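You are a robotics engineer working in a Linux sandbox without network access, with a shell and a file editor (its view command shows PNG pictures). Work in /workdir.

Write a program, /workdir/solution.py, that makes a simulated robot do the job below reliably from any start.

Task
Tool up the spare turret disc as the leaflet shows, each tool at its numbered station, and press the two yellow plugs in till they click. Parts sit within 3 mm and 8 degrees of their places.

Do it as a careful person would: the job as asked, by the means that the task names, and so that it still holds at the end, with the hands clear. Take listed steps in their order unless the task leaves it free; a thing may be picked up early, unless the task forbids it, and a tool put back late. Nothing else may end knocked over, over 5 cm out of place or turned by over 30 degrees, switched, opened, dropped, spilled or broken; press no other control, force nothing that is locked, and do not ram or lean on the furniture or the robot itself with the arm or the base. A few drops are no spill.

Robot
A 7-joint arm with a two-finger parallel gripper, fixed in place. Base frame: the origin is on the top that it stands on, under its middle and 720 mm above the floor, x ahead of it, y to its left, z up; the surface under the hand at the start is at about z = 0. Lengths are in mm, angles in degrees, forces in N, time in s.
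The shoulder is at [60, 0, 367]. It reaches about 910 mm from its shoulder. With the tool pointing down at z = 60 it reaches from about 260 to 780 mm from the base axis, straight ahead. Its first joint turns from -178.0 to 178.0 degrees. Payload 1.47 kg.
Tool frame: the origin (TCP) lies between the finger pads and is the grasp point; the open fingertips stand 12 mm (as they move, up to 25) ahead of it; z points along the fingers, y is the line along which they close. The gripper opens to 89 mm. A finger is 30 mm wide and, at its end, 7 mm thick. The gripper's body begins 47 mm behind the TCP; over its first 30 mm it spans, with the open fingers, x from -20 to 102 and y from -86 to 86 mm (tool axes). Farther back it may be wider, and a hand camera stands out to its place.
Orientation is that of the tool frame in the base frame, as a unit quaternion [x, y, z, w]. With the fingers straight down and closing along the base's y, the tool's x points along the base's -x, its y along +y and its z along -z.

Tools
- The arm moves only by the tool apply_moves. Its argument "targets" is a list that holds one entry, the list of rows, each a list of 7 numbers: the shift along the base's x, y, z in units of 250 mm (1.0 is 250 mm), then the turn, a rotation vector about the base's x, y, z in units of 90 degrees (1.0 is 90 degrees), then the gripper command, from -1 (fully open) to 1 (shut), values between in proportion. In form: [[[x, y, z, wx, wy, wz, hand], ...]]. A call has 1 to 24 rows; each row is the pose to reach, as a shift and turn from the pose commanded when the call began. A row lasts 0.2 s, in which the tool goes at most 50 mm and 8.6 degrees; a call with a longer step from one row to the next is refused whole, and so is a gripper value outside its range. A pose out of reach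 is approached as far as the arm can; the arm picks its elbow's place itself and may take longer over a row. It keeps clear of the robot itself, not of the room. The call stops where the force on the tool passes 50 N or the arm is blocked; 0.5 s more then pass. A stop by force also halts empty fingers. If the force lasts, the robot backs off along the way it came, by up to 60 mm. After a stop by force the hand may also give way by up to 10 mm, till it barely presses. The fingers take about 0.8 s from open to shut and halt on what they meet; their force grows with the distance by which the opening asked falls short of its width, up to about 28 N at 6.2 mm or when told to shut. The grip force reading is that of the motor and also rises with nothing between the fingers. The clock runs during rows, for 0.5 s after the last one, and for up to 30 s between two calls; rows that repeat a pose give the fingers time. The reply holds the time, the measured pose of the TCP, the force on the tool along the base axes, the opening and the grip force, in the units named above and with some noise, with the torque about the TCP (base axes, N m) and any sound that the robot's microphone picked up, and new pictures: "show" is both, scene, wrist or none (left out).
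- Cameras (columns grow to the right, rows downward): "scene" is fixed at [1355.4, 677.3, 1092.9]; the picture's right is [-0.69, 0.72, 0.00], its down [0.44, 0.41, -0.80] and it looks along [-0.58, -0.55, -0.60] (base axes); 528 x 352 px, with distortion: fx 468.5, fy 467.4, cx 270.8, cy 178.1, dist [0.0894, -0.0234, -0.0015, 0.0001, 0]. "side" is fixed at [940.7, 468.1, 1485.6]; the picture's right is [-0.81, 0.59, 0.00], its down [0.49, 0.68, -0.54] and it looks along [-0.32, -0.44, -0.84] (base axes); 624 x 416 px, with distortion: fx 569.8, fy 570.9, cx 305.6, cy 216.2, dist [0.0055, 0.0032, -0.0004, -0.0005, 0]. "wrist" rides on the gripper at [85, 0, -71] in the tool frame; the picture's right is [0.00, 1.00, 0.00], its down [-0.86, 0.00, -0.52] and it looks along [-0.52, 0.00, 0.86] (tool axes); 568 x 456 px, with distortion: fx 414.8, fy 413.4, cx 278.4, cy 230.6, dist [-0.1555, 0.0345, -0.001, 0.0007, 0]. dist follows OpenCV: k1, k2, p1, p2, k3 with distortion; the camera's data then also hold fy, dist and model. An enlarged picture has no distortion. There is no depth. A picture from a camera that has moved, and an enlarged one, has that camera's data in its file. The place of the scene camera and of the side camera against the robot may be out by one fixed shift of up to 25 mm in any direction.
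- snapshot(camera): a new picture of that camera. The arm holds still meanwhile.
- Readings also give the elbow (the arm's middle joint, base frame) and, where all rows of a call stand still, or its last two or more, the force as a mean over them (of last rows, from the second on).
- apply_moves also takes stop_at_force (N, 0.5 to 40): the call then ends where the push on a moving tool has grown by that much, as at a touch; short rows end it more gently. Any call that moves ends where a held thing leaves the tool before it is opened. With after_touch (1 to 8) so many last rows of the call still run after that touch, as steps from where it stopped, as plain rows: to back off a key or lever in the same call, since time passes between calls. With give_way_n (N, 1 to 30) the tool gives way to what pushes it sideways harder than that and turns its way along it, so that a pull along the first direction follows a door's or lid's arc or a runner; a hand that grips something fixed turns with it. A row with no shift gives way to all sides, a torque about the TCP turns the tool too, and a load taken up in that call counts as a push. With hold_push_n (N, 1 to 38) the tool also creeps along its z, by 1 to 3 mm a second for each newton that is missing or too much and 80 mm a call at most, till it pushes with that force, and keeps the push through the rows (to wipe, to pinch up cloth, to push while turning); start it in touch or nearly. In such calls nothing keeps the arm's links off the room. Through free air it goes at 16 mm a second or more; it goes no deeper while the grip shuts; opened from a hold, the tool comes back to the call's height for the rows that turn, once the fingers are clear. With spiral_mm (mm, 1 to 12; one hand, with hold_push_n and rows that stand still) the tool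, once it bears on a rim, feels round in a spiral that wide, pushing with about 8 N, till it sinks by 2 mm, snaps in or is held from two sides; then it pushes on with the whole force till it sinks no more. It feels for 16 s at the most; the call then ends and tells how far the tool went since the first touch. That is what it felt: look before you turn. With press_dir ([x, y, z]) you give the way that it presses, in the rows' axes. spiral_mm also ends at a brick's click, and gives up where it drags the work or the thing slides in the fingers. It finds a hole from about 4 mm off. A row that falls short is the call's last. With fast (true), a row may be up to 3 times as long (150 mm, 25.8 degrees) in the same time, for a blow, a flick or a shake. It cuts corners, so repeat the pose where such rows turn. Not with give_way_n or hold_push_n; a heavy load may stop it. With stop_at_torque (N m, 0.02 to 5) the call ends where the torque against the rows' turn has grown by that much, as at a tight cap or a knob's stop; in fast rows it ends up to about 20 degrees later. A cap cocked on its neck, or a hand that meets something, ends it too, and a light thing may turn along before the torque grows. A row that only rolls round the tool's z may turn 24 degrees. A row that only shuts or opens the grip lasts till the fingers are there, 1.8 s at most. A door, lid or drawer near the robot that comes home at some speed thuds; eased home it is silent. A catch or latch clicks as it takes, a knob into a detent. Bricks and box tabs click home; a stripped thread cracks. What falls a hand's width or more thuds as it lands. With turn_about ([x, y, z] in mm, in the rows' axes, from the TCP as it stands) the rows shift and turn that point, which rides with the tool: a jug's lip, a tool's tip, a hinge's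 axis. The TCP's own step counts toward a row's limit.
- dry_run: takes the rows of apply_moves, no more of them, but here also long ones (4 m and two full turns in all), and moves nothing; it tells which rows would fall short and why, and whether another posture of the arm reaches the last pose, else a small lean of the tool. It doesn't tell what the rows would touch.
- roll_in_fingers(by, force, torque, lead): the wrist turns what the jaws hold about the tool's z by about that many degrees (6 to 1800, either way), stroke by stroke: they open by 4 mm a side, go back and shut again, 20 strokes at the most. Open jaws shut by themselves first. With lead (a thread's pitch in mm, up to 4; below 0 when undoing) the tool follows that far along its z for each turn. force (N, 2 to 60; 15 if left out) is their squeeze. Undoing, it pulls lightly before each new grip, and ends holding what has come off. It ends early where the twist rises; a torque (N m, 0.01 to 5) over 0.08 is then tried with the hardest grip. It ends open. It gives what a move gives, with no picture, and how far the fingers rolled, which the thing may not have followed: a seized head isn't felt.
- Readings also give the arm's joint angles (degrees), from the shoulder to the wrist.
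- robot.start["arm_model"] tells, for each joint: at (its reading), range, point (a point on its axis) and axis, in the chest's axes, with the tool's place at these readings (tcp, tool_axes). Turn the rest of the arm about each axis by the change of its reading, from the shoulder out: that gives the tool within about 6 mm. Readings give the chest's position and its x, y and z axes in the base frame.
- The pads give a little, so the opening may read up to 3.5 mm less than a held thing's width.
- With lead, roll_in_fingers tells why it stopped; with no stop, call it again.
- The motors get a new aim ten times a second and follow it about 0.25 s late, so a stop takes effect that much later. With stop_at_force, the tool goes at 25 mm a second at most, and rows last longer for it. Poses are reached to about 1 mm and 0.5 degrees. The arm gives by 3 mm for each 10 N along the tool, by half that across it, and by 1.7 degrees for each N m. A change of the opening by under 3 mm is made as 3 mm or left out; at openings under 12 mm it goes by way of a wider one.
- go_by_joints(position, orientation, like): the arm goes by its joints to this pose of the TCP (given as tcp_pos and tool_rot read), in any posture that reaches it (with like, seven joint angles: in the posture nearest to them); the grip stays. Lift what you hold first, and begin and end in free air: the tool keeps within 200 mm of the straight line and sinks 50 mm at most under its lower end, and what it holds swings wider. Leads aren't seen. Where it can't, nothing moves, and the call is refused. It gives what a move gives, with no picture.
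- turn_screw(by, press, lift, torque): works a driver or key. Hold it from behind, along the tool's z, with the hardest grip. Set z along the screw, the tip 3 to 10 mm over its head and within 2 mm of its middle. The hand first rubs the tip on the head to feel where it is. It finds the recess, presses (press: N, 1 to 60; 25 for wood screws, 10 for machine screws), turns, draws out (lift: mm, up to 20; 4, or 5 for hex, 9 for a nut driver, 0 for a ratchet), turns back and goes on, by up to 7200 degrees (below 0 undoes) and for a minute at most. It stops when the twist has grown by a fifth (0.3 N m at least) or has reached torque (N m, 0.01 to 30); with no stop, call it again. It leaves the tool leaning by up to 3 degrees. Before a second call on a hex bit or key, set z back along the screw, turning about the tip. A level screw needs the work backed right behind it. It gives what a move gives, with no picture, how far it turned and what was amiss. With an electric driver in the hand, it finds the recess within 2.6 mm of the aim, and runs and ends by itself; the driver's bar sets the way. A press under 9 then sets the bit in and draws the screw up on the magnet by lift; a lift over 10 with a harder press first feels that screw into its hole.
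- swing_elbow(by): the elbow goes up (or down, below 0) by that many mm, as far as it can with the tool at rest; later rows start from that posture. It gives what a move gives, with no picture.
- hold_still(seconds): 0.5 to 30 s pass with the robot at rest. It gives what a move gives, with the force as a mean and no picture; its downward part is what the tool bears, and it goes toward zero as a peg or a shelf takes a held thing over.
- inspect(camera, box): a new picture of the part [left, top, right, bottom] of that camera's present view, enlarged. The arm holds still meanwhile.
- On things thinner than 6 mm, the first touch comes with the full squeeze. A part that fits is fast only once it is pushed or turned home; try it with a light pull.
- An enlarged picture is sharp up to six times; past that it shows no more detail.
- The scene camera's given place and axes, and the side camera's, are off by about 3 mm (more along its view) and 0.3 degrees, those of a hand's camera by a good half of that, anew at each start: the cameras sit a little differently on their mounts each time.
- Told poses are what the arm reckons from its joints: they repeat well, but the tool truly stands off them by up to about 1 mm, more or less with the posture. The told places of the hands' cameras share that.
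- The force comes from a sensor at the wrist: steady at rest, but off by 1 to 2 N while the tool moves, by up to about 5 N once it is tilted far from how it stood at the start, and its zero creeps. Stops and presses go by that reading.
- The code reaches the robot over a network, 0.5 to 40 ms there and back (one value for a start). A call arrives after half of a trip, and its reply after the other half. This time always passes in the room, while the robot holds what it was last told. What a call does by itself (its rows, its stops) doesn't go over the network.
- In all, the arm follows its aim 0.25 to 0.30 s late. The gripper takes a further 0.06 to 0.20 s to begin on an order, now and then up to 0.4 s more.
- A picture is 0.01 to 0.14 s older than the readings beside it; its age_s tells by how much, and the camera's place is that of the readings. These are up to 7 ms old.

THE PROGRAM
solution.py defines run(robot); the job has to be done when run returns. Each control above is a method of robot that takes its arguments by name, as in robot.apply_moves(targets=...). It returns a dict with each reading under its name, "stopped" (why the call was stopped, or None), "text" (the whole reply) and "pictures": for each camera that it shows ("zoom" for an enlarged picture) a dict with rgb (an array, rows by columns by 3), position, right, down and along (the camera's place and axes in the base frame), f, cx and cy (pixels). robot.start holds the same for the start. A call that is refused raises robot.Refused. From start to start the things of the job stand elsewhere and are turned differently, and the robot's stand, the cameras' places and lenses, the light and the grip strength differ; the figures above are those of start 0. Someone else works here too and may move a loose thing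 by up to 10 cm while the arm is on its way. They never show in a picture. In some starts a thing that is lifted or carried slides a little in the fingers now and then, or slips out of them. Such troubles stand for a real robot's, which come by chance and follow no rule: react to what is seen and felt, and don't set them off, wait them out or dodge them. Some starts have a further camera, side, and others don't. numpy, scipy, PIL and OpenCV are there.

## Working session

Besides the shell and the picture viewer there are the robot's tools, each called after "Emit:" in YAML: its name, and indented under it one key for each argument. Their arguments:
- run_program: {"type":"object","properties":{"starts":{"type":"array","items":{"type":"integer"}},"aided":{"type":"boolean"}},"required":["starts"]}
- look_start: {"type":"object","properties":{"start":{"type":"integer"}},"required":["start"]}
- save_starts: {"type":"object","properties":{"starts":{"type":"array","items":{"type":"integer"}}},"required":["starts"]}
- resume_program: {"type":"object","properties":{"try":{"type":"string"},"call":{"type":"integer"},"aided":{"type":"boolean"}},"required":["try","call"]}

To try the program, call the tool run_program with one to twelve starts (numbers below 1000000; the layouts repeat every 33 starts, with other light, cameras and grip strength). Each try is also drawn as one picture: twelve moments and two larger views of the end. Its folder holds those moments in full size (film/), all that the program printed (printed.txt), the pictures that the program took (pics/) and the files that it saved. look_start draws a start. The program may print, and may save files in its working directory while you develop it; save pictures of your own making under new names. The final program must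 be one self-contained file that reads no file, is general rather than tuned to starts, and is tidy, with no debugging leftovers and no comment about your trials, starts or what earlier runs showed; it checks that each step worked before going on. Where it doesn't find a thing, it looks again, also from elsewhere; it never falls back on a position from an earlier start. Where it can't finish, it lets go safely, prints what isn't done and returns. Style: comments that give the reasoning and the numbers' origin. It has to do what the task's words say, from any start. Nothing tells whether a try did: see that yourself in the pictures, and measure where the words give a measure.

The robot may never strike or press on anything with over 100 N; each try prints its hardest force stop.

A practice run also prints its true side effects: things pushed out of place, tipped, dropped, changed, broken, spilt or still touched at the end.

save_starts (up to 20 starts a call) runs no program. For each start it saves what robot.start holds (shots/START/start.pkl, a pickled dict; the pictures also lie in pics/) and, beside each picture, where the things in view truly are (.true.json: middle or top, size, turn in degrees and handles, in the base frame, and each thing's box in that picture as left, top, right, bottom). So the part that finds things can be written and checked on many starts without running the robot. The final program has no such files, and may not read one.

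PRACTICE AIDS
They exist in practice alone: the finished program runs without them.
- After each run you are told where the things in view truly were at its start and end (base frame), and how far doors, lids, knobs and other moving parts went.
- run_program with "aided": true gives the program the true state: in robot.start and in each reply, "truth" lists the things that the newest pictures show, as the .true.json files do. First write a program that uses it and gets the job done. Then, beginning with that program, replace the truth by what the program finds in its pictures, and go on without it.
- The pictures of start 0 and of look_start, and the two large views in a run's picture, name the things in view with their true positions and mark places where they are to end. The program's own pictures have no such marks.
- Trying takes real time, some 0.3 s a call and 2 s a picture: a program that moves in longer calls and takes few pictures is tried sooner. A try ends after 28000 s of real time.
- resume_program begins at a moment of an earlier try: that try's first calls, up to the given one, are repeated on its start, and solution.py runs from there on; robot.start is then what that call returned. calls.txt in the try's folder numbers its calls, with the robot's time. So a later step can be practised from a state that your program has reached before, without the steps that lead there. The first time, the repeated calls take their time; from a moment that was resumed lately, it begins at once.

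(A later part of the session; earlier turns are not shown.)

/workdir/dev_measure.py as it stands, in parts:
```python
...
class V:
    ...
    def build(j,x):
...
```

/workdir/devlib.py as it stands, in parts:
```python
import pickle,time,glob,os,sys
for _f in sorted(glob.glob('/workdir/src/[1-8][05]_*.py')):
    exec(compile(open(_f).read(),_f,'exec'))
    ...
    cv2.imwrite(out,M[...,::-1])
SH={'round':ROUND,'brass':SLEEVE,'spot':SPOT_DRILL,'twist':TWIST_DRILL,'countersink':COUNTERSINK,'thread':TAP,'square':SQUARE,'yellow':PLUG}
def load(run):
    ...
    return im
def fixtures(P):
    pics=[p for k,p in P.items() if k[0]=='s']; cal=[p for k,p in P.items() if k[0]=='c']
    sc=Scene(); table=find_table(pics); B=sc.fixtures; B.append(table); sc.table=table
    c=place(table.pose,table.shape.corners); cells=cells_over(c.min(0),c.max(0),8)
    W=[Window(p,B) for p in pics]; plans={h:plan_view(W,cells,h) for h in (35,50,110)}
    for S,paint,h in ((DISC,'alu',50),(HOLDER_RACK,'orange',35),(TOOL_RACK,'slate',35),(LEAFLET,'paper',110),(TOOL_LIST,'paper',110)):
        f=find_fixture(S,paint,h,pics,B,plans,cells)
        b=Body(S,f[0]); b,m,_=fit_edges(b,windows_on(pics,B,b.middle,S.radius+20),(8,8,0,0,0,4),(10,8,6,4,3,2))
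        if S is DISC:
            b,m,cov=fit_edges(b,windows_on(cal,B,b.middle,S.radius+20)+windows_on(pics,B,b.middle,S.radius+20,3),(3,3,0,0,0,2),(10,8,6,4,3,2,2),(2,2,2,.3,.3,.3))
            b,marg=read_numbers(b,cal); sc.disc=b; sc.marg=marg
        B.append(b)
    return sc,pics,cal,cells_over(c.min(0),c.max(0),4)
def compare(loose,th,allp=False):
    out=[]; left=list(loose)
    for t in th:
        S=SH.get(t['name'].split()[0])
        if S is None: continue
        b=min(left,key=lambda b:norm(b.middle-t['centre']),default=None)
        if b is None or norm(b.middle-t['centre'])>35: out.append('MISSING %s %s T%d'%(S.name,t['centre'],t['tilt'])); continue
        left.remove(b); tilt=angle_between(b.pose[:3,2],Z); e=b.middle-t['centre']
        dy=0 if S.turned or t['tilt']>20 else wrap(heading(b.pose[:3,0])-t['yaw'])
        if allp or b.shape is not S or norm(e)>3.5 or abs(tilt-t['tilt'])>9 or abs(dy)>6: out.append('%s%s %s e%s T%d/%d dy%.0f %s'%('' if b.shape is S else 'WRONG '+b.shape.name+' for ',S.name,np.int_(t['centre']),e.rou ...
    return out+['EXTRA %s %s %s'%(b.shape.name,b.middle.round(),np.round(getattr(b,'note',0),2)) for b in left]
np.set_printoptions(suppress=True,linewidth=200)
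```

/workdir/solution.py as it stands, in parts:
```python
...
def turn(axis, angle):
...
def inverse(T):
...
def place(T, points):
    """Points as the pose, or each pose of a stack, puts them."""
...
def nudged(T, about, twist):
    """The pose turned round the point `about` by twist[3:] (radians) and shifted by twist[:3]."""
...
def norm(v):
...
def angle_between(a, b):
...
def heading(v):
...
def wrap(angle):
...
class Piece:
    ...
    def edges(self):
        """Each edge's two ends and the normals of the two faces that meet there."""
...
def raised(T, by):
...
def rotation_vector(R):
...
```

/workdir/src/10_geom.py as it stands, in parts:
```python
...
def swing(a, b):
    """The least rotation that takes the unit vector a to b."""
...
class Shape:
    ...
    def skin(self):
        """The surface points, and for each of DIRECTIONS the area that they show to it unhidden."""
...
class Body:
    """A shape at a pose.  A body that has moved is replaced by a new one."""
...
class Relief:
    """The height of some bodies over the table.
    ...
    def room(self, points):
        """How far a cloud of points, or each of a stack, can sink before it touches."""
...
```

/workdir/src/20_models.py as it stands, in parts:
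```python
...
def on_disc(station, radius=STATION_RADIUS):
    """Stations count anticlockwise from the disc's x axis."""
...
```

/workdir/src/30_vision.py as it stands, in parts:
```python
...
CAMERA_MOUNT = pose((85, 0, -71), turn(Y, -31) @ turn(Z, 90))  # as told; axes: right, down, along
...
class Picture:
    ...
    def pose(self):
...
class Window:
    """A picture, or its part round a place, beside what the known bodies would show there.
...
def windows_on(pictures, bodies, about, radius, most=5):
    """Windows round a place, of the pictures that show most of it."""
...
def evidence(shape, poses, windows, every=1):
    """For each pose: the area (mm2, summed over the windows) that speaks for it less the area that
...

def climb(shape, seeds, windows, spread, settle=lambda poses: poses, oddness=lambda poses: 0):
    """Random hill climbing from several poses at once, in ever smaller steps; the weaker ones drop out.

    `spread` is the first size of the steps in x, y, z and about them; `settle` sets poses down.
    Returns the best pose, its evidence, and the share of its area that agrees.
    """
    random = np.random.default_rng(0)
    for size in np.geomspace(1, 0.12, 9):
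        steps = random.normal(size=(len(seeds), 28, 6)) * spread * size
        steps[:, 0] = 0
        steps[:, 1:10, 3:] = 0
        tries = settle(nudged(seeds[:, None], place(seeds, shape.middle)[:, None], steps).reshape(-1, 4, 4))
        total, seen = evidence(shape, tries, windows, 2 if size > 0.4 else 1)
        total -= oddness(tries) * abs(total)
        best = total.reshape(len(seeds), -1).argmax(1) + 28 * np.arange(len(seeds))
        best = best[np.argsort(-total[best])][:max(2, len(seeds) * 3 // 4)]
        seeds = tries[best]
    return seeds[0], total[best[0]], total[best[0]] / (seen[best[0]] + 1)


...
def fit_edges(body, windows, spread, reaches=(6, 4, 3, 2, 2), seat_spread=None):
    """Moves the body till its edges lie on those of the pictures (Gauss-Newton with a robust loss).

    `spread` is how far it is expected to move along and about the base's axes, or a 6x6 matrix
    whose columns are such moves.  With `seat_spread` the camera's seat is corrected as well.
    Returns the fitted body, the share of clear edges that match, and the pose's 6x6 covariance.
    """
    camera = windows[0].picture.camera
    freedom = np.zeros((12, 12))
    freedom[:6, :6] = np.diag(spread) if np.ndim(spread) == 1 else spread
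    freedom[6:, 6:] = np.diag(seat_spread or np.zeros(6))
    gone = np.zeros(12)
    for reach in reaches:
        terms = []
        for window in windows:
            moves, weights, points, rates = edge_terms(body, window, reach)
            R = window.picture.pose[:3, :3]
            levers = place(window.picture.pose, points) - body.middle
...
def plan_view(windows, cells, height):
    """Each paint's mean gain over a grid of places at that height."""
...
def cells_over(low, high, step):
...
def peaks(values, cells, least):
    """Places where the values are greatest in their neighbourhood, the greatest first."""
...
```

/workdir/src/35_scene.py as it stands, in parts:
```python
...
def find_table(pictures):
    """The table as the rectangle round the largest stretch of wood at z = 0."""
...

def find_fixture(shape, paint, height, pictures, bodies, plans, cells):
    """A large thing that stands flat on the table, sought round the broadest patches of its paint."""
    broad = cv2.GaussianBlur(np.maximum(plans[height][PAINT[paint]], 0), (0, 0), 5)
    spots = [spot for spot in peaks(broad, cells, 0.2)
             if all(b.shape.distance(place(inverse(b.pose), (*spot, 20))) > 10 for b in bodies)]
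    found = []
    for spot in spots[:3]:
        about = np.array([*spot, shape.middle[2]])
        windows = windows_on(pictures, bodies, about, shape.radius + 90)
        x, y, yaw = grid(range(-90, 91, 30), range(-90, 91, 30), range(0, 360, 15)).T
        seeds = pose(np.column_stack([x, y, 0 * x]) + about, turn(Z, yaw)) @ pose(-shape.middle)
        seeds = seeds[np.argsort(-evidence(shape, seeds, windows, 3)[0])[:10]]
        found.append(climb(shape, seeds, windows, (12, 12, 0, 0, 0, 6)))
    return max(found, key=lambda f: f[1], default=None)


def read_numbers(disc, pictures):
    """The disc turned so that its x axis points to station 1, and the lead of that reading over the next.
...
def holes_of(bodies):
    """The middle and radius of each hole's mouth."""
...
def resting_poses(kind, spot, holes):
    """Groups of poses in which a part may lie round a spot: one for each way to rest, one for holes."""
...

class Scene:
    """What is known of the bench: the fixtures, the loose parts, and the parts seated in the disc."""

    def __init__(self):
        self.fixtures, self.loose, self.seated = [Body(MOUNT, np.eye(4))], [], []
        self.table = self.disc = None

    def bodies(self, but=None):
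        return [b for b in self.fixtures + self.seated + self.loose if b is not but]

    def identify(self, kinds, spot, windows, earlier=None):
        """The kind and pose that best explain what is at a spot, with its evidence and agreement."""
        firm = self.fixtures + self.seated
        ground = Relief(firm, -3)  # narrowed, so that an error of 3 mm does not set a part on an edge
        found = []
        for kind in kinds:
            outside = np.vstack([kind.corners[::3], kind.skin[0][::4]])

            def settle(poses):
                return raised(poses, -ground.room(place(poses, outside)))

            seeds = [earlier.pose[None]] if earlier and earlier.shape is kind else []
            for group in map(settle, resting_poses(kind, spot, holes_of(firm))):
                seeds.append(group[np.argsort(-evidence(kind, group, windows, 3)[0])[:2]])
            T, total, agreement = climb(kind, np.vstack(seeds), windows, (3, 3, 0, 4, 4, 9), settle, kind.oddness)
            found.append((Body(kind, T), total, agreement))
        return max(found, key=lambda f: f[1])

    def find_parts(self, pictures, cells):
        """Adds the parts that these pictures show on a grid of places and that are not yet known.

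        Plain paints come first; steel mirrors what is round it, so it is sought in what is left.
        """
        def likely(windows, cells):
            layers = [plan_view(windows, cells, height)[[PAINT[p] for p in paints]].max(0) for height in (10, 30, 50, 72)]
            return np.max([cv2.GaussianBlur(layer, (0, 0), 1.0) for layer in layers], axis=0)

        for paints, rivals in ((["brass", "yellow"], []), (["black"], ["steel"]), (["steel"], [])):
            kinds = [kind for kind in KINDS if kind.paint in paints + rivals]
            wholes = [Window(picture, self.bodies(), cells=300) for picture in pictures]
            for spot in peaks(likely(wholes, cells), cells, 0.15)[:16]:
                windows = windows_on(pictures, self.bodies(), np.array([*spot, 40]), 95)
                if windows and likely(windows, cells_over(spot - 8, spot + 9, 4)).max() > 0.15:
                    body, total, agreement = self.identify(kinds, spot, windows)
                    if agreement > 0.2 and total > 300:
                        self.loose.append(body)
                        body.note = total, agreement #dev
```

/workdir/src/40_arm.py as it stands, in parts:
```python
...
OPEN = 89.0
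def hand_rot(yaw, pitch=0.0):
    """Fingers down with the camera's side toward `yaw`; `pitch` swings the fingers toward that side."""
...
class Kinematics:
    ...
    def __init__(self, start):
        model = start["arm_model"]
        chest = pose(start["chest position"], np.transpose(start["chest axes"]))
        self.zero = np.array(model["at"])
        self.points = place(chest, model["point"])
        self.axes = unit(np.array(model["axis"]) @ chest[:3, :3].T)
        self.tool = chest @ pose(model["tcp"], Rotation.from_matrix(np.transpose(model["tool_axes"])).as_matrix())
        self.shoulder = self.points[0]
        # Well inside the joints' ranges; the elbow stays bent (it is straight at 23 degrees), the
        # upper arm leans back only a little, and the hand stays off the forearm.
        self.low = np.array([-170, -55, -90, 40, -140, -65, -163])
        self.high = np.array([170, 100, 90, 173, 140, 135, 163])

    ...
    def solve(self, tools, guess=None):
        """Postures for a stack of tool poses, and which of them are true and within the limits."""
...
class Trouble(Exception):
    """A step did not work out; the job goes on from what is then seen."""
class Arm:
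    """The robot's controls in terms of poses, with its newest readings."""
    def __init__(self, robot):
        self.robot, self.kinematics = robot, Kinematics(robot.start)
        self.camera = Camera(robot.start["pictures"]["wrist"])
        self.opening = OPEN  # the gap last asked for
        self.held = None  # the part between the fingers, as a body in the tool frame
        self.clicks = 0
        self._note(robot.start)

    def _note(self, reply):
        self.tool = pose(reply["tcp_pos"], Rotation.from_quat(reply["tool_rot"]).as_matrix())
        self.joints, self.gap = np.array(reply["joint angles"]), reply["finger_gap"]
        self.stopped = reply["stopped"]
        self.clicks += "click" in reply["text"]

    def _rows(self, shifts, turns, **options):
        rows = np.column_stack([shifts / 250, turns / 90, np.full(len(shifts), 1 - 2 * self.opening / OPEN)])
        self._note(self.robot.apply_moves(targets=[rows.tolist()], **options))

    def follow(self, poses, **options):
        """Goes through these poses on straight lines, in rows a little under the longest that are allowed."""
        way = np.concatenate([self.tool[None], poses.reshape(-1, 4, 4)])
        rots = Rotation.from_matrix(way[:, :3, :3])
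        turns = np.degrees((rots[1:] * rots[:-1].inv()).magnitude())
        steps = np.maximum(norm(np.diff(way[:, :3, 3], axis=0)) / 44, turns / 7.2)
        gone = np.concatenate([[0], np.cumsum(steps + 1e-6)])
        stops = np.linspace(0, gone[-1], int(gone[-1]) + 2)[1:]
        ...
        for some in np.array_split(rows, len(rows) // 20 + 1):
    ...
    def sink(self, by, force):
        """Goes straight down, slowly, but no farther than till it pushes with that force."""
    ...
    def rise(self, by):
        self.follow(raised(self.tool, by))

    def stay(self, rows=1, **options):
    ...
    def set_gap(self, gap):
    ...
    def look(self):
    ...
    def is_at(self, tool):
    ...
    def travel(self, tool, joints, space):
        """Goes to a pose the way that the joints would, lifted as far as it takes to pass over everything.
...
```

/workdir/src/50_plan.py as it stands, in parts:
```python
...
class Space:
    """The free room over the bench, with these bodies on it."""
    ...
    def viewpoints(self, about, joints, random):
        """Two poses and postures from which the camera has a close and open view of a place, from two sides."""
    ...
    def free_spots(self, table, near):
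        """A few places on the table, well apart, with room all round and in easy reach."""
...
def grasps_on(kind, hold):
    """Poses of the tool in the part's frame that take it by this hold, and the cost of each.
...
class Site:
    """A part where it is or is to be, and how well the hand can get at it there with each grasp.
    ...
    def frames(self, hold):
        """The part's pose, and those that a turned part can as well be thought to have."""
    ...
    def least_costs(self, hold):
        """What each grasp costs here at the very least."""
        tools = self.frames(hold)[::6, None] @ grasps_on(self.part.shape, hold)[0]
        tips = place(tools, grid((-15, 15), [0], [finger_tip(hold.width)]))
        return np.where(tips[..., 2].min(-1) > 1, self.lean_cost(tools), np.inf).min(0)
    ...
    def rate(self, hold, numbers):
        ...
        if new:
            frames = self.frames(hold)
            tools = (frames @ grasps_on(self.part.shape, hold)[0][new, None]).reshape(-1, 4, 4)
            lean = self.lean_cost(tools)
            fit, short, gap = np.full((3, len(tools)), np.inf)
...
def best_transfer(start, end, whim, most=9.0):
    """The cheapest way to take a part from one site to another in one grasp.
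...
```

```bash
cd /workdir && python3 - <<'EOF'
p='src/50_plan.py'; s=open(p).read()
s=s.replace('''        tools = self.frames(hold)[::6, None] @ grasps_on(self.part.shape, hold)[0]
''','''        frames = self.frames(hold)
        tools = frames[::len(frames) // 4 or 1, None] @ grasps_on(self.part.shape, hold)[0]
''')
open(p,'w').write(s)

p='src/40_arm.py'; s=open(p).read()
s=s.replace('''    def follow(self, poses, **options):
        """Goes through these poses on straight lines, in rows a little under the longest that are allowed."""''','''    def follow(self, poses, pace=0.86, **options):
        """Goes through these poses on straight lines, in rows of that share of the longest allowed."""''')
s=s.replace("steps = np.maximum(norm(np.diff(way[:, :3, 3], axis=0)) / 44, turns / 7.2)","steps = np.maximum(norm(np.diff(way[:, :3, 3], axis=0)) / 50, turns / 8.6) / pace")
s=s.replace('''        self.follow(raised(self.tool, by))
''','''        self.follow(raised(self.tool, by), pace=0.3)
''')
open(p,'w').write(s)

p='src/30_vision.py'; s=open(p).read()
s=s.replace('''    `spread` is the first size of the steps in x, y, z and about them; `settle` sets poses down.''','''    `spread` is the first size of the steps (see fit_edges); `settle` sets poses down.''')
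s=s.replace('''        steps = random.normal(size=(len(seeds), 28, 6)) * spread * size
        steps[:, 0] = 0
        steps[:, 1:10, 3:] = 0
''','''        steps = random.normal(size=(len(seeds), 28, 6)) * size
        steps[:, 0] = 0
        steps[:, 1:10, 3:] = 0
        steps = steps @ as_matrix(spread).T
''')
s=s.replace("freedom[:6, :6] = np.diag(spread) if np.ndim(spread) == 1 else spread","freedom[:6, :6] = as_matrix(spread)")
s=s.replace('''def climb(''','''def as_matrix(spread):
    return np.diag(spread) if np.ndim(spread) == 1 else spread


def climb(''')
s=s.replace('''def as_matrix(spread):''','''def agreement_of(body, windows):
    """The share of the body's seen area that speaks for it (below 0: against it), and that area."""
    total, seen = evidence(body.shape, body.pose[None], windows)
    return total[0] / (seen[0] + 1), seen[0]


def as_matrix(spread):''')
open(p,'w').write(s)

p='src/35_scene.py'; s=open(p).read()
a=s.index('class Scene:')
s=s[:a]+'''class Scene:
    """What is known of the bench: the fixtures, the loose parts, and the parts seated in the disc."""

    def __init__(self):
        self.fixtures, self.loose, self.seated = [Body(MOUNT, np.eye(4))], [], {}
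        self.table = self.disc = None

    def firm(self):
        return [*self.fixtures, *[self.disc] * bool(self.disc), *self.seated.values()]

    def bodies(self, but=None):
        return [b for b in self.firm() + self.loose if b is not but]

    def windows(self, pictures, body, most=5):
        """Windows on a body, in which everything else is drawn."""
        return windows_on(pictures, self.bodies(but=body), body.middle, body.shape.radius + 20, most)

    def cells(self, step):
        corners = place(self.table.pose, self.table.shape.corners)
        return cells_over(corners.min(0) - 20, corners.max(0) + 20, step)

    def find_fixtures(self, pictures):
        """Looks for the table and the large things on it, and tells whether all were found."""
        self.fixtures, self.disc, self.table = self.fixtures[:1], None, find_table(pictures)
        if not self.table:
            return False
        self.fixtures.append(self.table)
        cells, wholes = self.cells(8), [Window(picture, self.fixtures) for picture in pictures]
        sought = [(DISC, "alu", 50), (HOLDER_RACK, "orange", 35), (TOOL_RACK, "slate", 35),
                  (LEAFLET, "paper", 110), (TOOL_LIST, "paper", 110)]
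        plans = {height: plan_view(wholes, cells, height) for height in {height for *_, height in sought}}
        for shape, paint, height in sought:
            found, _, agreement = find_fixture(shape, plans[height][PAINT[paint]], cells, pictures, self.bodies())
            note("fixture", paint, agreement) #dev
            if agreement > 0.2:
                body = Body(shape, found)
                body = fit_edges(body, self.windows(pictures, body), (8, 8, 0, 0, 0, 4), (10, 8, 6, 4, 3, 2))[0]
                if shape is DISC:
                    self.disc = body
                else:
                    self.fixtures.append(body)
        return len(self.firm()) == 2 + len(sought)

    def identify(self, kinds, spot, windows, earlier=None):
        """The kind and pose that best explain what is at a spot; None if nothing does."""
        ground = Relief(self.firm(), -3)  # narrowed, so that an error of 3 mm does not set a part on an edge
        found = []
        for kind in kinds:
            outside = np.vstack([kind.corners[::3], kind.skin[0][::4]])

            def settle(poses):
                return raised(poses, -ground.room(place(poses, outside)))

            seeds = [earlier.pose[None]] if earlier and earlier.shape is kind else []
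            for group in map(settle, resting_poses(kind, spot, holes_of(self.firm()))):
                seeds.append(group[np.argsort(-evidence(kind, group, windows, 3)[0])[:2]])
            T, total, agreement = climb(kind, np.vstack(seeds), windows, (3, 3, 0, 4, 4, 9), settle, kind.oddness)
            found.append((Body(kind, T), total, agreement))
        body, total, agreement = max(found, key=lambda f: f[1])
        body.note = total, agreement #dev
        return body if agreement > 0.2 and total > 300 else None

    def find_parts(self, pictures, cells):
        """Adds the parts that these pictures show on a grid of places and that are not yet known.

        Plain paints come first; steel mirrors what is round it, so it is sought in what is left.
        """
        def likely(windows, cells):
            layers = [plan_view(windows, cells, height)[[PAINT[p] for p in paints]].max(0) for height in (10, 30, 50, 72)]
            return np.max([cv2.GaussianBlur(layer, (0, 0), 1.0) for layer in layers], axis=0)

        known = None
        for paints, rivals in ((["brass", "yellow"], []), (["black"], ["steel"]), (["steel"], [])):
            if known != len(self.loose):
                known, wholes = len(self.loose), [Window(picture, self.bodies(), cells=300) for picture in pictures]
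            for spot in peaks(likely(wholes, cells), cells, 0.15)[:16]:
                windows = windows_on(pictures, self.bodies(), np.array([*spot, 40]), 95)
                if windows and likely(windows, cells_over(spot - 8, spot + 9, 4)).max() > 0.15:
                    body = self.identify([kind for kind in KINDS if kind.paint in paints + rivals], spot, windows)
                    self.loose += [body] * bool(body)

    def revise(self, pictures, about, reach):
        """Brings what is known within `reach` of a place up to date with close pictures of it."""
        def near():
            return [body for body in self.loose if norm((body.middle - about)[:2]) < reach]

        for earlier in near():
            windows = windows_on(pictures, self.bodies(but=earlier), earlier.middle, 85)
            if windows and agreement_of(earlier, windows)[1] > 250:
                self.loose.remove(earlier)
                body = self.identify(LOOK_ALIKES[earlier.shape.paint], earlier.middle, windows, earlier)
                self.loose += [body] * bool(body)
        self.find_parts(pictures, cells_over(about - reach, about + reach, 4))
        for body in near():
            windows = self.windows(pictures, body)
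            if windows:
                self.loose[self.loose.index(body)] = sharpened(body, windows)
'''
s=s.replace('''def find_fixture(shape, paint, height, pictures, bodies, plans, cells):
    """A large thing that stands flat on the table, sought round the broadest patches of its paint."""
    broad = cv2.GaussianBlur(np.maximum(plans[height][PAINT[paint]], 0), (0, 0), 5)''','''def find_fixture(shape, plan, cells, pictures, bodies):
    """A large thing that stands flat on the table, sought round the broadest patches of its paint in a plan."""
    broad = cv2.GaussianBlur(np.maximum(plan, 0), (0, 0), 5)''')
s=s.replace("return max(found, key=lambda f: f[1], default=None)","return max(found, key=lambda f: f[1], default=(None, 0, 0))")
s=s.replace('''class Scene:''','''def sharpened(body, windows):
    """The part fitted to the pictures' edges.  One that is nearly on end is taken to be quite so."""
    fitted, matched, _ = fit_edges(body, windows, (3, 3, 2, 4, 4, 5), (7, 5, 4, 3, 2))
    axis = fitted.pose[:3, 2]
    if abs(axis[2]) > np.cos(np.radians(3.5)):
        righting = np.concatenate([np.zeros(3), rotation_vector(swing(axis, Z * np.sign(axis[2])))])
        fitted = Body(body.shape, nudged(fitted.pose, fitted.middle, righting))
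        fitted, matched, _ = fit_edges(fitted, windows, (2, 2, 1, 0, 0, 3), (3, 2, 2))
    fitted.note = (*getattr(body, "note", (0, 0))[:2], matched) #dev
    return fitted


LOOK_ALIKES = {paint: [kind for kind in KINDS if kind.paint in paints]
               for paints in (("brass", "yellow"), ("black", "steel")) for paint in paints}


class Scene:''')
open(p,'w').write(s)
EOF
cat > src/60_job.py <<'EOF'


# ------------------------------------------------------------------- the job

@dataclass(frozen=True)
class Seat:
    """A part's place: the height of its foot when home, and that of the mouth of the hole that it goes in."""
    kind: Kind
    station: int
    foot: float
    mouth: float
    socket: "Seat" = None  # the seat of the part that has that hole; None for the disc itself

    def __str__(self):
        return f"{self.kind.name} at station {self.station}"


def leaflet_steps():
    """The seats in the leaflet's order; the tool list tells which tool goes where."""
    tools = {5: COUNTERSINK, 1: SPOT_DRILL, 7: TAP, 3: TWIST_DRILL}  # the short ones first
    plugs = [Seat(PLUG, k, 36, DISC_TOP) for k in (4, 8)]
    squares = [Seat(SQUARE, k, 20, DISC_TOP) for k in (2, 6)]
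    rounds = [Seat(ROUND, k, 20, DISC_TOP) for k in tools]
    sleeves = [Seat(SLEEVE, holder.station, 58, 84, holder) for holder in rounds]
    return plugs + squares + rounds + sleeves + [Seat(tools[s.station], s.station, 56, 96, s) for s in sleeves]


class Job:
    def __init__(self, robot):
        self.arm, self.scene = Arm(robot), Scene()
        self.random = np.random.default_rng(0)
        self.surveys = 0
        self.setbacks = []  # where parts were when an attempt on them failed

    def space(self, but=None):
        return Space(self.arm.kinematics, self.scene.bodies(but))

    def go(self, tool, joints=None):
        joints, reached = self.arm.kinematics.solve(tool[None], joints)
        try:
            self.arm.travel(tool, joints[0], self.space())
        finally:
            self.check_grip()

    def check_grip(self):
        if self.arm.held and self.arm.gap < 6:
            name, self.arm.held = self.arm.held.shape.name, None
            raise Trouble(f"the {name} slipped out of the fingers")

    # Looking

    def survey(self):
        """Pictures of the whole bench from two arcs high above it, from other places each time."""
        shift = wrap(self.surveys * 137.5) / 12
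        self.surveys += 1
        self.arm.opening = OPEN
        inner, outer = ([(way, 400, 600, 15) for way in (-90, -45, 0, 45)],
                        [(way, 600, 560, 28) for way in range(50, -131, -30)])
        pictures = []
        for way, radius, height, pitch in inner + outer + [(-135, 400, 600, 15)]:
            R = hand_rot(way + shift, pitch)
            eye = self.arm.kinematics.shoulder * [1, 1, 0] + turn(Z, way + shift) @ (radius, 0, height)
            self.go(pose(eye - R @ CAMERA_MOUNT[:3, 3], R))
            pictures.append(self.arm.look())
        return pictures

    def study_disc(self):
        """Pictures of the disc from three sides.  They tell its place, its numbers and the camera's true seat."""
        scene, pictures = self.scene, []
        above = scene.disc.middle * [1, 1, 0] + 250 * Z
        for side in (-120, 0, 120):
            self.go(pose(above, hand_rot(heading(above - self.arm.kinematics.shoulder) + side)))
            pictures.append(self.arm.look())
        return pictures

    def get_bearings(self):
        scene, pictures = self.scene, []
        self.arm.rise(100)
        for _ in range(3):
            pictures += self.survey()
            if scene.find_fixtures(pictures):
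                break
        if not scene.disc:
            raise Trouble("the turret disc was not found")
        close = self.study_disc()
        windows = scene.windows(close, scene.disc) + scene.windows(pictures, scene.disc, 3)
        disc = fit_edges(scene.disc, windows, (3, 3, 0, 0, 0, 2), (10, 8, 6, 4, 3, 2, 2), (2, 2, 2, 0.3, 0.3, 0.3))[0]
        scene.disc, lead = read_numbers(disc, close)
        note("disc", scene.disc.pose[:3, 3], heading(scene.disc.pose[:3, 0]), lead, self.arm.camera.seat[:3, 3]) #dev
        scene.find_parts(pictures + close, scene.cells(4))
        report(self, "survey") #dev

    def look_closely(self, about):
        self.arm.opening = OPEN
        pictures = []
        for tool, joints in self.space().viewpoints(about, self.arm.joints, self.random):
            self.go(tool, joints)
            pictures.append(self.arm.look())
        keep(self, "close", pictures, about) #dev
        if pictures:
            self.scene.revise(pictures, about, 110)
        report(self, "close", about, 110) #dev

    def search(self):
        """Forgets the loose parts and looks for them afresh."""
        pictures = self.survey()
        self.scene.loose = []
        self.scene.find_parts(pictures, self.scene.cells(4))
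        report(self, "search") #dev

    def setbacks_at(self, part):
        return sum(norm((spot - part.middle)[:2]) < 40 for spot in self.setbacks)

    def find(self, kind):
        """The handiest loose part of a kind, just seen from close by."""
        def awkwardness(part):
            crowd = sum(norm(other.middle - part.middle) < 80 for other in self.scene.loose)
            return 3 * self.setbacks_at(part) + (part.pose[2, 2] < 0.9) + crowd

        looked, searched = None, False
        for _ in range(8):
            part = min((b for b in self.scene.loose if b.shape is kind), key=awkwardness, default=None)
            if part and looked is not None and norm(part.middle - looked) < 40:
                return part
            if part:
                looked = part.middle
                self.look_closely(looked)
            elif not searched:
                looked, searched = None, True
                self.search()
        raise Trouble(f"no {kind.name} was found")

    # Planning

    def home(self, seat):
        """The seat's part as it is to be: square holders with the tip outward."""
        T = self.scene.disc.pose @ pose(on_disc(seat.station), turn(Z, 45 * (seat.station - 1)))
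        if seat.socket:
            T[:2, 3] = self.scene.seated[seat.socket].pose[:2, 3]
        T[2, 3] = seat.foot
        return Body(seat.kind, T)

    def seat_site(self, seat, space):
        # A part is let go only when 12 mm of it are in the hole.
        return Site(space, self.home(seat), seat.mouth - seat.foot - 12)

    def plan(self, part, seat):
        """A transfer of the part to its seat or, failing that, to where it can be taken better; and which it is."""
        def whim(count):
            return 0.3 * self.setbacks_at(part) * self.random.random(count)

        space, kind = self.space(but=part), part.shape
        start, end = Site(space, part), self.seat_site(seat, space)
        direct = best_transfer(start, end, whim)
        note("direct", direct.cost) #dev
        if direct.cost < 7:
            return direct, True
        best, least = direct, direct.cost
        for spot in space.free_spots(self.scene.table, self.scene.disc.middle):
            for rest, yaw in itertools.product(kind.rests, range(0, 360, 45)):
                T = pose(spot, turn(Z, yaw) @ rest) @ pose(-kind.middle)
                if T[2, 2] > 0.99 and (yaw == 0 or not kind.turned) or abs(T[2, 2]) < 0.2:
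                    between = Site(space, Body(kind, raised(T, -place(T, kind.corners)[:, 2].min())))
                    first = best_transfer(start, between, whim, min(least - 2, 9))
                    if first.hold:
                        cost = first.cost + min(best_transfer(between, end, whim).cost, 12)
                        if cost < least:
                            best, least = first, cost
            if least < 9:
                break
        note("by way of the table", best.cost, least) #dev
        if not best.hold:
            raise Trouble(f"the hand can't get at the {kind.name}")
        return best, best is direct

    # Handling

    def pick(self, part, transfer):
        arm, reach = self.arm, transfer.start
        grasp = inverse(reach.part.pose) @ reach.tool
        note("grasp", transfer.hold.width, inverse(grasp)[:3, 3], "lean", angle_between(reach.tool[:3, 2], -Z), angle_between(transfer.end.tool[:3, 2], -Z), "gap", reach.gap, transfer.end.gap, "short", transfer.end.short, reach.joints, transfer.end.joints) #dev
        arm.opening = reach.gap
        self.go(raised(reach.tool, 80), reach.joints)
        # A last look, for the part may have been moved meanwhile.
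        picture = arm.look()
        keep(self, "hover", [picture], part.middle) #dev
        windows = self.scene.windows([picture], part)
        seen = reach.part
        if windows:
            seen, matched, _ = fit_edges(seen, windows, (1.5, 1.5, 0, 0, 0, 2), (6, 4, 3, 2))
            agreement, area = agreement_of(seen, windows)
            note("hover", seen.middle - part.middle, matched, agreement, area) #dev
            if area > 100 and agreement < 0.15:
                raise Trouble(f"the {part.shape.name} is no longer where it was")
        tool = seen.pose @ grasp
        arm.follow(np.array([raised(tool, 65), tool]), stop_at_force=7)
        if not arm.is_at(tool):
            raise Trouble(f"the hand met something on its way down to the {part.shape.name}")
        off = place(inverse(arm.tool), tool[:3, 3]) * [1, 0, 1]
        arm.set_gap(0)
        if not -4 < arm.gap - transfer.hold.width < 2:
            arm.set_gap(reach.gap)
            raise Trouble(f"the fingers did not get hold of the {part.shape.name}")
        self.scene.loose.remove(part)
        arm.held = Body(part.shape, pose(off) @ inverse(grasp))
        arm.rise(35)
        self.check_grip()

    def see_held(self, picture):
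        """Finds how the part really sits in the fingers.  It can slide and turn only in the plane of the pads."""
        arm = self.arm
        tool = picture.hand.pose
        part = Body(arm.held.shape, tool @ arm.held.pose)
        windows = self.scene.windows([picture], part)
        slack = np.kron(np.eye(2), tool[:3, :3]) * (2, 0.3, 2, 0.3, 3, 0.3)
        fitted, matched, _ = fit_edges(part, windows, slack, (12, 8, 6, 4, 3, 2))
        note("held", (inverse(tool) @ fitted.pose - arm.held.pose)[:3, 3], rotation_vector((inverse(tool) @ fitted.pose @ inverse(arm.held.pose))[:3, :3]), matched, agreement_of(fitted, windows)) #dev
        arm.held = Body(part.shape, inverse(tool) @ fitted.pose)
        return fitted

    def see_hole(self, seat, picture, part):
        """The middle of the seat's hole, as this picture shows it."""
        scene = self.scene
        socket = scene.seated[seat.socket] if seat.socket else scene.disc
        windows = windows_on([picture], [*scene.bodies(but=socket), part], socket.middle, socket.shape.radius + 20)
        mouth = socket.pose[:3, 3] if seat.socket else self.home(seat).pose[:3, 3]
        if not windows:
            return mouth[:2]
        fitted, matched, _ = fit_edges(socket, windows, (0.8, 0.8, 0, 0, 0, 0.2), (5, 4, 3, 2))
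        note("hole", place(fitted.pose @ inverse(socket.pose), mouth) - mouth, matched) #dev
        return place(fitted.pose @ inverse(socket.pose), mouth)[:2]

    def insert(self, seat, reach):
        arm, goal, depth = self.arm, reach.part.pose.copy(), seat.mouth - seat.foot

        def left():
            return (arm.tool @ arm.held.pose)[2, 3] - seat.foot

        self.go(raised(goal, depth + 25) @ inverse(arm.held.pose), reach.joints)
        for above in (10, 5):
            picture = arm.look()
            keep(self, "held", [picture], goal[:3, 3]) #dev
            goal[:2, 3] = self.see_hole(seat, picture, self.see_held(picture))
            arm.follow(raised(goal, depth + above) @ inverse(arm.held.pose))
        note("aim", (arm.tool @ arm.held.pose - goal)[:3, 3]) #dev
        arm.sink(left() - reach.short + 2 * (not reach.short), 8)
        note("left", left()) #dev
        if left() > depth - 5:
            arm.stay(8, hold_push_n=10, spiral_mm=4, press_dir=[0, 0, -1])
            note("left", left()) #dev
        if seat.kind is PLUG:
            arm.sink(left() + 12, 30)
            note("left", left(), arm.clicks) #dev
        self.check_grip()
        self.let_go(reach)
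        self.scene.seated[seat] = Body(seat.kind, goal)
        picture = arm.look()
        keep(self, "after", [picture], goal[:3, 3]) #dev
        windows = self.scene.windows([picture], self.scene.seated[seat])
        fitted, matched, _ = fit_edges(self.scene.seated[seat], windows, (0.5, 0.5, 3, 0.5, 0.5, 3))
        note("after", (fitted.pose - goal)[:3, 3], matched, agreement_of(fitted, windows), truth_near(goal)) #dev

    def let_go(self, reach):
        self.arm.set_gap(reach.gap)
        self.arm.held = None
        self.arm.follow(raised(self.arm.tool, 75), pace=0.5)

    def set_down(self, reach):
        arm = self.arm
        self.go(raised(reach.part.pose, 40) @ inverse(arm.held.pose), reach.joints)
        self.see_held(arm.look())
        arm.follow(raised(reach.part.pose, 12) @ inverse(arm.held.pose))
        arm.sink(16, 3)
        self.check_grip()
        self.scene.loose.append(Body(arm.held.shape, arm.tool @ arm.held.pose))
        self.let_go(reach)

    def fill(self, seat):
        for _ in range(6):
            note("====", seat) #dev
            part = None
            try:
                part = self.find(seat.kind)
                transfer, direct = self.plan(part, seat)
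                self.pick(part, transfer)
                if direct:
                    self.insert(seat, transfer.end)
                    return
                self.set_down(transfer.end)
            except Trouble as trouble:
                print(f"{seat}: {trouble}")
                note("TROUBLE", trouble) #dev
                self.setbacks += [part.middle] if part else []
                self.arm.rise(60)
                if self.arm.held:
                    raise


def run(robot):
    job = Job(robot)
    job.get_bearings()
    for seat in leaflet_steps():
        job.fill(seat)
EOF
cat > src/90_dev.py <<'EOF'


# ---- development recorder (not in the final program)
import pickle, time, traceback, os
_LOG = None; _STATE = dict(t=0, truth={}, n=0, calls=0, t0=time.time())
SH = {'round': ROUND, 'brass': SLEEVE, 'spot': SPOT_DRILL, 'twist': TWIST_DRILL, 'countersink': COUNTERSINK, 'thread': TAP, 'square': SQUARE, 'yellow': PLUG}
SHAPES = dict(MOUNT=MOUNT, DISC=DISC, HOLDER_RACK=HOLDER_RACK, TOOL_RACK=TOOL_RACK, LEAFLET=LEAFLET, TOOL_LIST=TOOL_LIST, **{k.name: k for k in KINDS})
def _fmt(a):
    if isinstance(a, np.ndarray): return '[' + ' '.join(('%.0f' if a.size == 7 else '%.1f') % v for v in a.ravel()) + ']'
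    if isinstance(a, (float, np.floating)): return '%.2f' % a
    if isinstance(a, tuple): return '(' + ' '.join(map(_fmt, a)) + ')'
    return str(a)
def note(*args):
    if _LOG: print('%3d %6.1f' % (_STATE['calls'], _STATE['t']), *map(_fmt, args), file=_LOG, flush=True)
def truth_near(T):
    th = [t for t in _STATE.get('last', []) if t['name'].split()[0] in SH and norm((np.array(t['centre']) - T[:3, 3])[:2]) < 30]
    return ' '.join('%s%s y%d T%d' % (t['name'][:6], t['centre'], t['yaw'], t['tilt']) for t in th)
def _pack(b):
    name = [k for k, v in SHAPES.items() if v is b.shape]
    return (name[0] if name else b.shape.corners.max(0), b.pose)
def keep(job, tag, pictures, about):
    if not _LOG: return
    sc = job.scene; _STATE['n'] += 1
    d = dict(tag=tag, about=about, seat=job.arm.camera.seat, wood=job.arm.camera.wood, shots=[(p.number, p.gap) for p in pictures], fixtures=[_pack(b) for b in sc.fixtures], disc=sc.disc and sc.disc.pose,
             loose=[_pack(b) for b in sc.loose], seated=[_pack(b) for b in sc.seated.values()], held=job.arm.held and _pack(job.arm.held), truth=list(_STATE['truth'].values()), tool=job.arm.tool, joints=job.arm.joints, calls=_STATE['calls'])
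    os.makedirs('kept', exist_ok=True); pickle.dump(d, open('kept/%03d_%s.pkl' % (_STATE['n'], tag), 'wb'))
    note('kept', _STATE['n'], tag, 'pics', [p.number for p in pictures])
def compare(loose, th, allp=False):
    out = []; left = list(loose)
    for t in th:
        S = SH.get(t['name'].split()[0])
        if S is None: continue
        b = min(left, key=lambda b: norm(b.middle - t['centre']), default=None)
        if b is None or norm(b.middle - t['centre']) > 35: out.append('MISSING %s %s T%d' % (S.name, t['centre'], t['tilt'])); continue
        left.remove(b); tilt = angle_between(b.pose[:3, 2], Z); e = b.middle - t['centre']
        dy = 0 if S.turned or t['tilt'] > 20 else wrap(heading(b.pose[:3, 0]) - t['yaw'])
        if allp or b.shape is not S or norm(e) > 3.5 or abs(tilt - t['tilt']) > 9 or abs(dy) > 6:
            out.append('%s%s %s e%s T%d/%d dy%.0f %s' % ('' if b.shape is S else 'WRONG ' + b.shape.name + ' for ', S.name, np.int_(t['centre']), _fmt(e), tilt, t['tilt'], dy, _fmt(getattr(b, 'note', 0))))
    return out + ['EXTRA %s %s T%d %s' % (b.shape.name, _fmt(b.middle), angle_between(b.pose[:3, 2], Z), _fmt(getattr(b, 'note', 0))) for b in left]
def report(job, tag, about=np.zeros(3), reach=9999):
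    sc = job.scene; near = lambda p: norm((p - about)[:2]) < reach
    B = [b for b in sc.loose + list(sc.seated.values()) if near(b.middle)]
    for line in compare(B, [t for t in _STATE['truth'].values() if near(np.array(t['centre']))], reach < 999): note('   ', tag, line)
class _Recorder:
    def __init__(s, robot): s.r = robot; s.start = robot.start; s.Refused = robot.Refused
    def __getattr__(s, name):
        def call(**kw):
            r = getattr(s.r, name)(**kw); _STATE['calls'] += 1; _STATE['t'] = r.get('time', _STATE['t'])
            if r.get('truth') and r.get('pictures'):
                _STATE['last'] = r['truth']
                if _STATE.get('moved'): _STATE['truth'] = {}; _STATE['moved'] = False
                for t in r['truth']: _STATE['truth'][t['name'], tuple(np.int_(t['centre']) // 6)] = t
            if name == 'apply_moves':
                opts = {k: v for k, v in kw.items() if k != 'targets'}; rows = np.array(kw['targets'][0])
                if rows[0, 6] > 0.99: _STATE['moved'] = True
                extra = [l for l in r['text'].split('\n') if l.split(':')[0] not in ('time', 'tcp_pos', 'tool_rot', 'wrist_force', 'moment', 'finger_gap', 'grasp_force', 'joint angles', 'elbow', 'chest position', 'chest axes', 'mean force', "joints allow a turn about the tool's z of")]
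                print('%3d %6.1f' % (_STATE['calls'], _STATE['t']), len(rows), _fmt(rows[-1, :3] * 250), _fmt(rows[-1, 3:6] * 90), opts or '', '->', r['tcp_pos'], r['wrist_force'], r['finger_gap'], _fmt(np.array(r['joint angles'])), *extra, file=_STATE['moves'], flush=True)
                if extra and not (len(extra) == 1 and ('as much as was asked' in extra[0] or 'stops so far' in extra[0])): note('  ..', *extra)
            return r
        return call
_look = Arm.look
def _look_dev(self):
    p = _look(self); _STATE['pics'] = p.number = _STATE.get('pics', 0) + 1; p.gap = self.gap
    return p
Arm.look = _look_dev
_run = run
def run(robot):
    global _LOG
    _LOG = open('log.txt', 'w'); _STATE['moves'] = open('moves.txt', 'w')
    try: _run(_Recorder(robot))
    except Exception:
        note('CRASH', traceback.format_exc()); print(traceback.format_exc()[-600:])
    import resource
    note('end: real', time.time() - _STATE['t0'], 'cpu', time.process_time(), 'MB', resource.getrusage(0).ru_maxrss // 1024)
EOF
cat > build.sh <<'EOF'
#!/bin/bash
# build.sh dev | final
cd /workdir
if [ "$1" = final ]; then cat src/[0-8][05]_*.py | grep -v '#dev$' > solution.py
else cat src/[0-9][05]_*.py > solution.py; fi
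python3 -c "compile(open('solution.py').read(),'solution.py','exec')" && wc -l solution.py
EOF
chmod +x build.sh; ./build.sh dev
python3 - <<'EOF'
s=open('/workdir/devlib.py').read()
s=s.replace("src/[1-8][05]_*.py","src/[1-9][05]_*.py")
a=s.index('def fixtures(P):'); b=s.index('np.set_printoptions')
s=s[:a]+s[b:]
open('/workdir/devlib.py','w').write(s)
EOF
(for i in $(seq 1 60); do ps -eo pid,rss,pcpu,cmd --sort=-rss | head -4 | cut -c1-150; echo; sleep 10; done > /tmp/ps.log 2>&1 &) ; echo ok
```

```text
1706 solution.py
ok
```

Emit:
run_program:
  starts: [0]
  aided: true

```text
start 0: the program ran to its end; ended at 4204 s after 2202 calls; force stops 0; side effects: none; picture: runs/012_start0/film.png
truly, at the start (base frame, mm): round tool holder middle [432.0, -191.0, 35.0], turned -13.0 degrees; brass reducing sleeve middle [294.0, -125.0, 19.0], turned 72.0 degrees; spot drill middle [7.0, -286.0, 45.0], turned 180.0 degrees; round tool holder middle [432.0, -53.0, 32.0], turned 12.0 degrees; brass reducing sleeve middle [-109.0, -479.0, 19.0], turned 75.0 degrees; twist drill middle [119.0, -286.0, 66.0], turned 180.0 degrees; round tool holder middle [754.0, -137.0, 32.0], turned 8.0 degrees; brass reducing sleeve middle [-154.0, -392.0, 19.0], turned -99.0 degrees; countersink middle [12.0, -401.0, 44.0], turned 73.0 degrees; round tool holder middle [397.0, -495.0, 32.0], turned -135.0 degrees; brass reducing sleeve middle [235.0, -453.0, 19.0], turned 148.0 degrees; thread tap middle [63.0, -286.0, 56.0], turned 180.0 degrees; square turning holder middle [676.0, -399.0, 33.0], turned -19.0 degrees; square turning holder middle [567.0, -336.0, 33.0], turned 87.0 degrees; yellow blanking plug middle [618.0, -290.0, 39.0], turned 180.0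 degrees; yellow blanking plug middle [684.0, -290.0, 39.0], turned 180.0 degrees
truly, at the end (base frame, mm): round tool holder middle [432.0, -191.0, 35.0], turned -13.0 degrees; brass reducing sleeve middle [294.0, -125.0, 19.0], turned 72.0 degrees; spot drill middle [7.0, -286.0, 45.0], turned 180.0 degrees; round tool holder middle [432.0, -53.0, 32.0], turned 12.0 degrees; brass reducing sleeve middle [-109.0, -479.0, 19.0], turned 75.0 degrees; twist drill middle [119.0, -286.0, 66.0], turned 180.0 degrees; round tool holder middle [754.0, -137.0, 32.0], turned 8.0 degrees; brass reducing sleeve middle [-154.0, -392.0, 19.0], turned -99.0 degrees; countersink middle [12.0, -401.0, 44.0], turned 73.0 degrees; round tool holder middle [397.0, -495.0, 32.0], turned -135.0 degrees; brass reducing sleeve middle [235.0, -453.0, 19.0], turned 148.0 degrees; thread tap middle [63.0, -286.0, 56.0], turned 180.0 degrees; square turning holder middle [676.0, -399.0, 33.0], turned -19.0 degrees; square turning holder middle [567.0, -336.0, 33.0], turned 87.0 degrees; yellow blanking plug middle [364.0, -217.0, 53.0], turned 172.0 degrees; yellow blanking plug middle [236.0, -344.0, 53.0], turned 151.0 degrees
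der was found
round holder at station 1: no round holder was found
round holder at station 1: no round holder was found
round holder at station 1: no round holder was found
round holder at station 1: no round holder was found
round holder at station 1: no round holder was found
round holder at station 7: no round holder was found
round holder at station 7: no round holder was found
round holder at station 7: no round holder was found
round holder at station 7: no round holder was found
round holder at station 7: no round holder was found
round holder at station 7: no round holder was found
round holder at station 3: no round holder was found
round holder at station 3: no round holder was found
round holder at station 3: no round holder was found
round holder at station 3: no round holder was found
round holder at station 3: no round holder was found
round holder at station 3: no round holder was found
sleeve at station 5: no sleeve was found
sleeve at station 5: no sleeve was found
sleeve at station 5: no sleeve was found
sleeve at station 5: no sleeve was found
sleeve at station 5: no sleeve was found
sleeve at station 5: no sleeve was found
sleeve at station 1: no sleeve was found
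sleeve at station 1: no sleeve was found
sleeve at station 1: no sleeve was found
sleeve at station 1: no sleeve was found
sleeve at station 1: no sleeve was found
sleeve at station 1: no sleeve was found
sleeve at station 7: no sleeve was found
sleeve at station 7: no sleeve was found
sleeve at station 7: no sleeve was found
sleeve at station 7: no sleeve was found
sleeve at station 7: no sleeve was found
sleeve at station 7: no sleeve was found
sleeve at station 3: no sleeve was found
sleeve at station 3: no sleeve was found
sleeve at station 3: no sleeve was found
sleeve at station 3: no sleeve was found
sleeve at station 3: no sleeve was found
sleeve at station 3: no sleeve was found
 part), self.seat_site(seat, space)
                                    ~~~~~~~~~~~~~~^^^^^^^^^^^^^
  File "solution.py", line 1474, in seat_site
    return Site(space, self.home(seat), seat.mouth - seat.foot - 12)
                       ~~~~~~~~~^^^^^^
  File "solution.py", line 1468, in home
    T[:2, 3] = self.scene.seated[seat.socket].pose[:2, 3]
               ~~~~~~~~~~~~~~~~~^^^^^^^^^^^^^
KeyError: Seat(kind=<<run_path>.Kind object at 0x7f0fe0d27bb0>, station=5, foot=58, mouth=84, socket=Seat(kind=<<run_path>.Kind object at 0x7f0fe05911d0>, station=5, foot=20, mouth=50.0, socket=None))
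```

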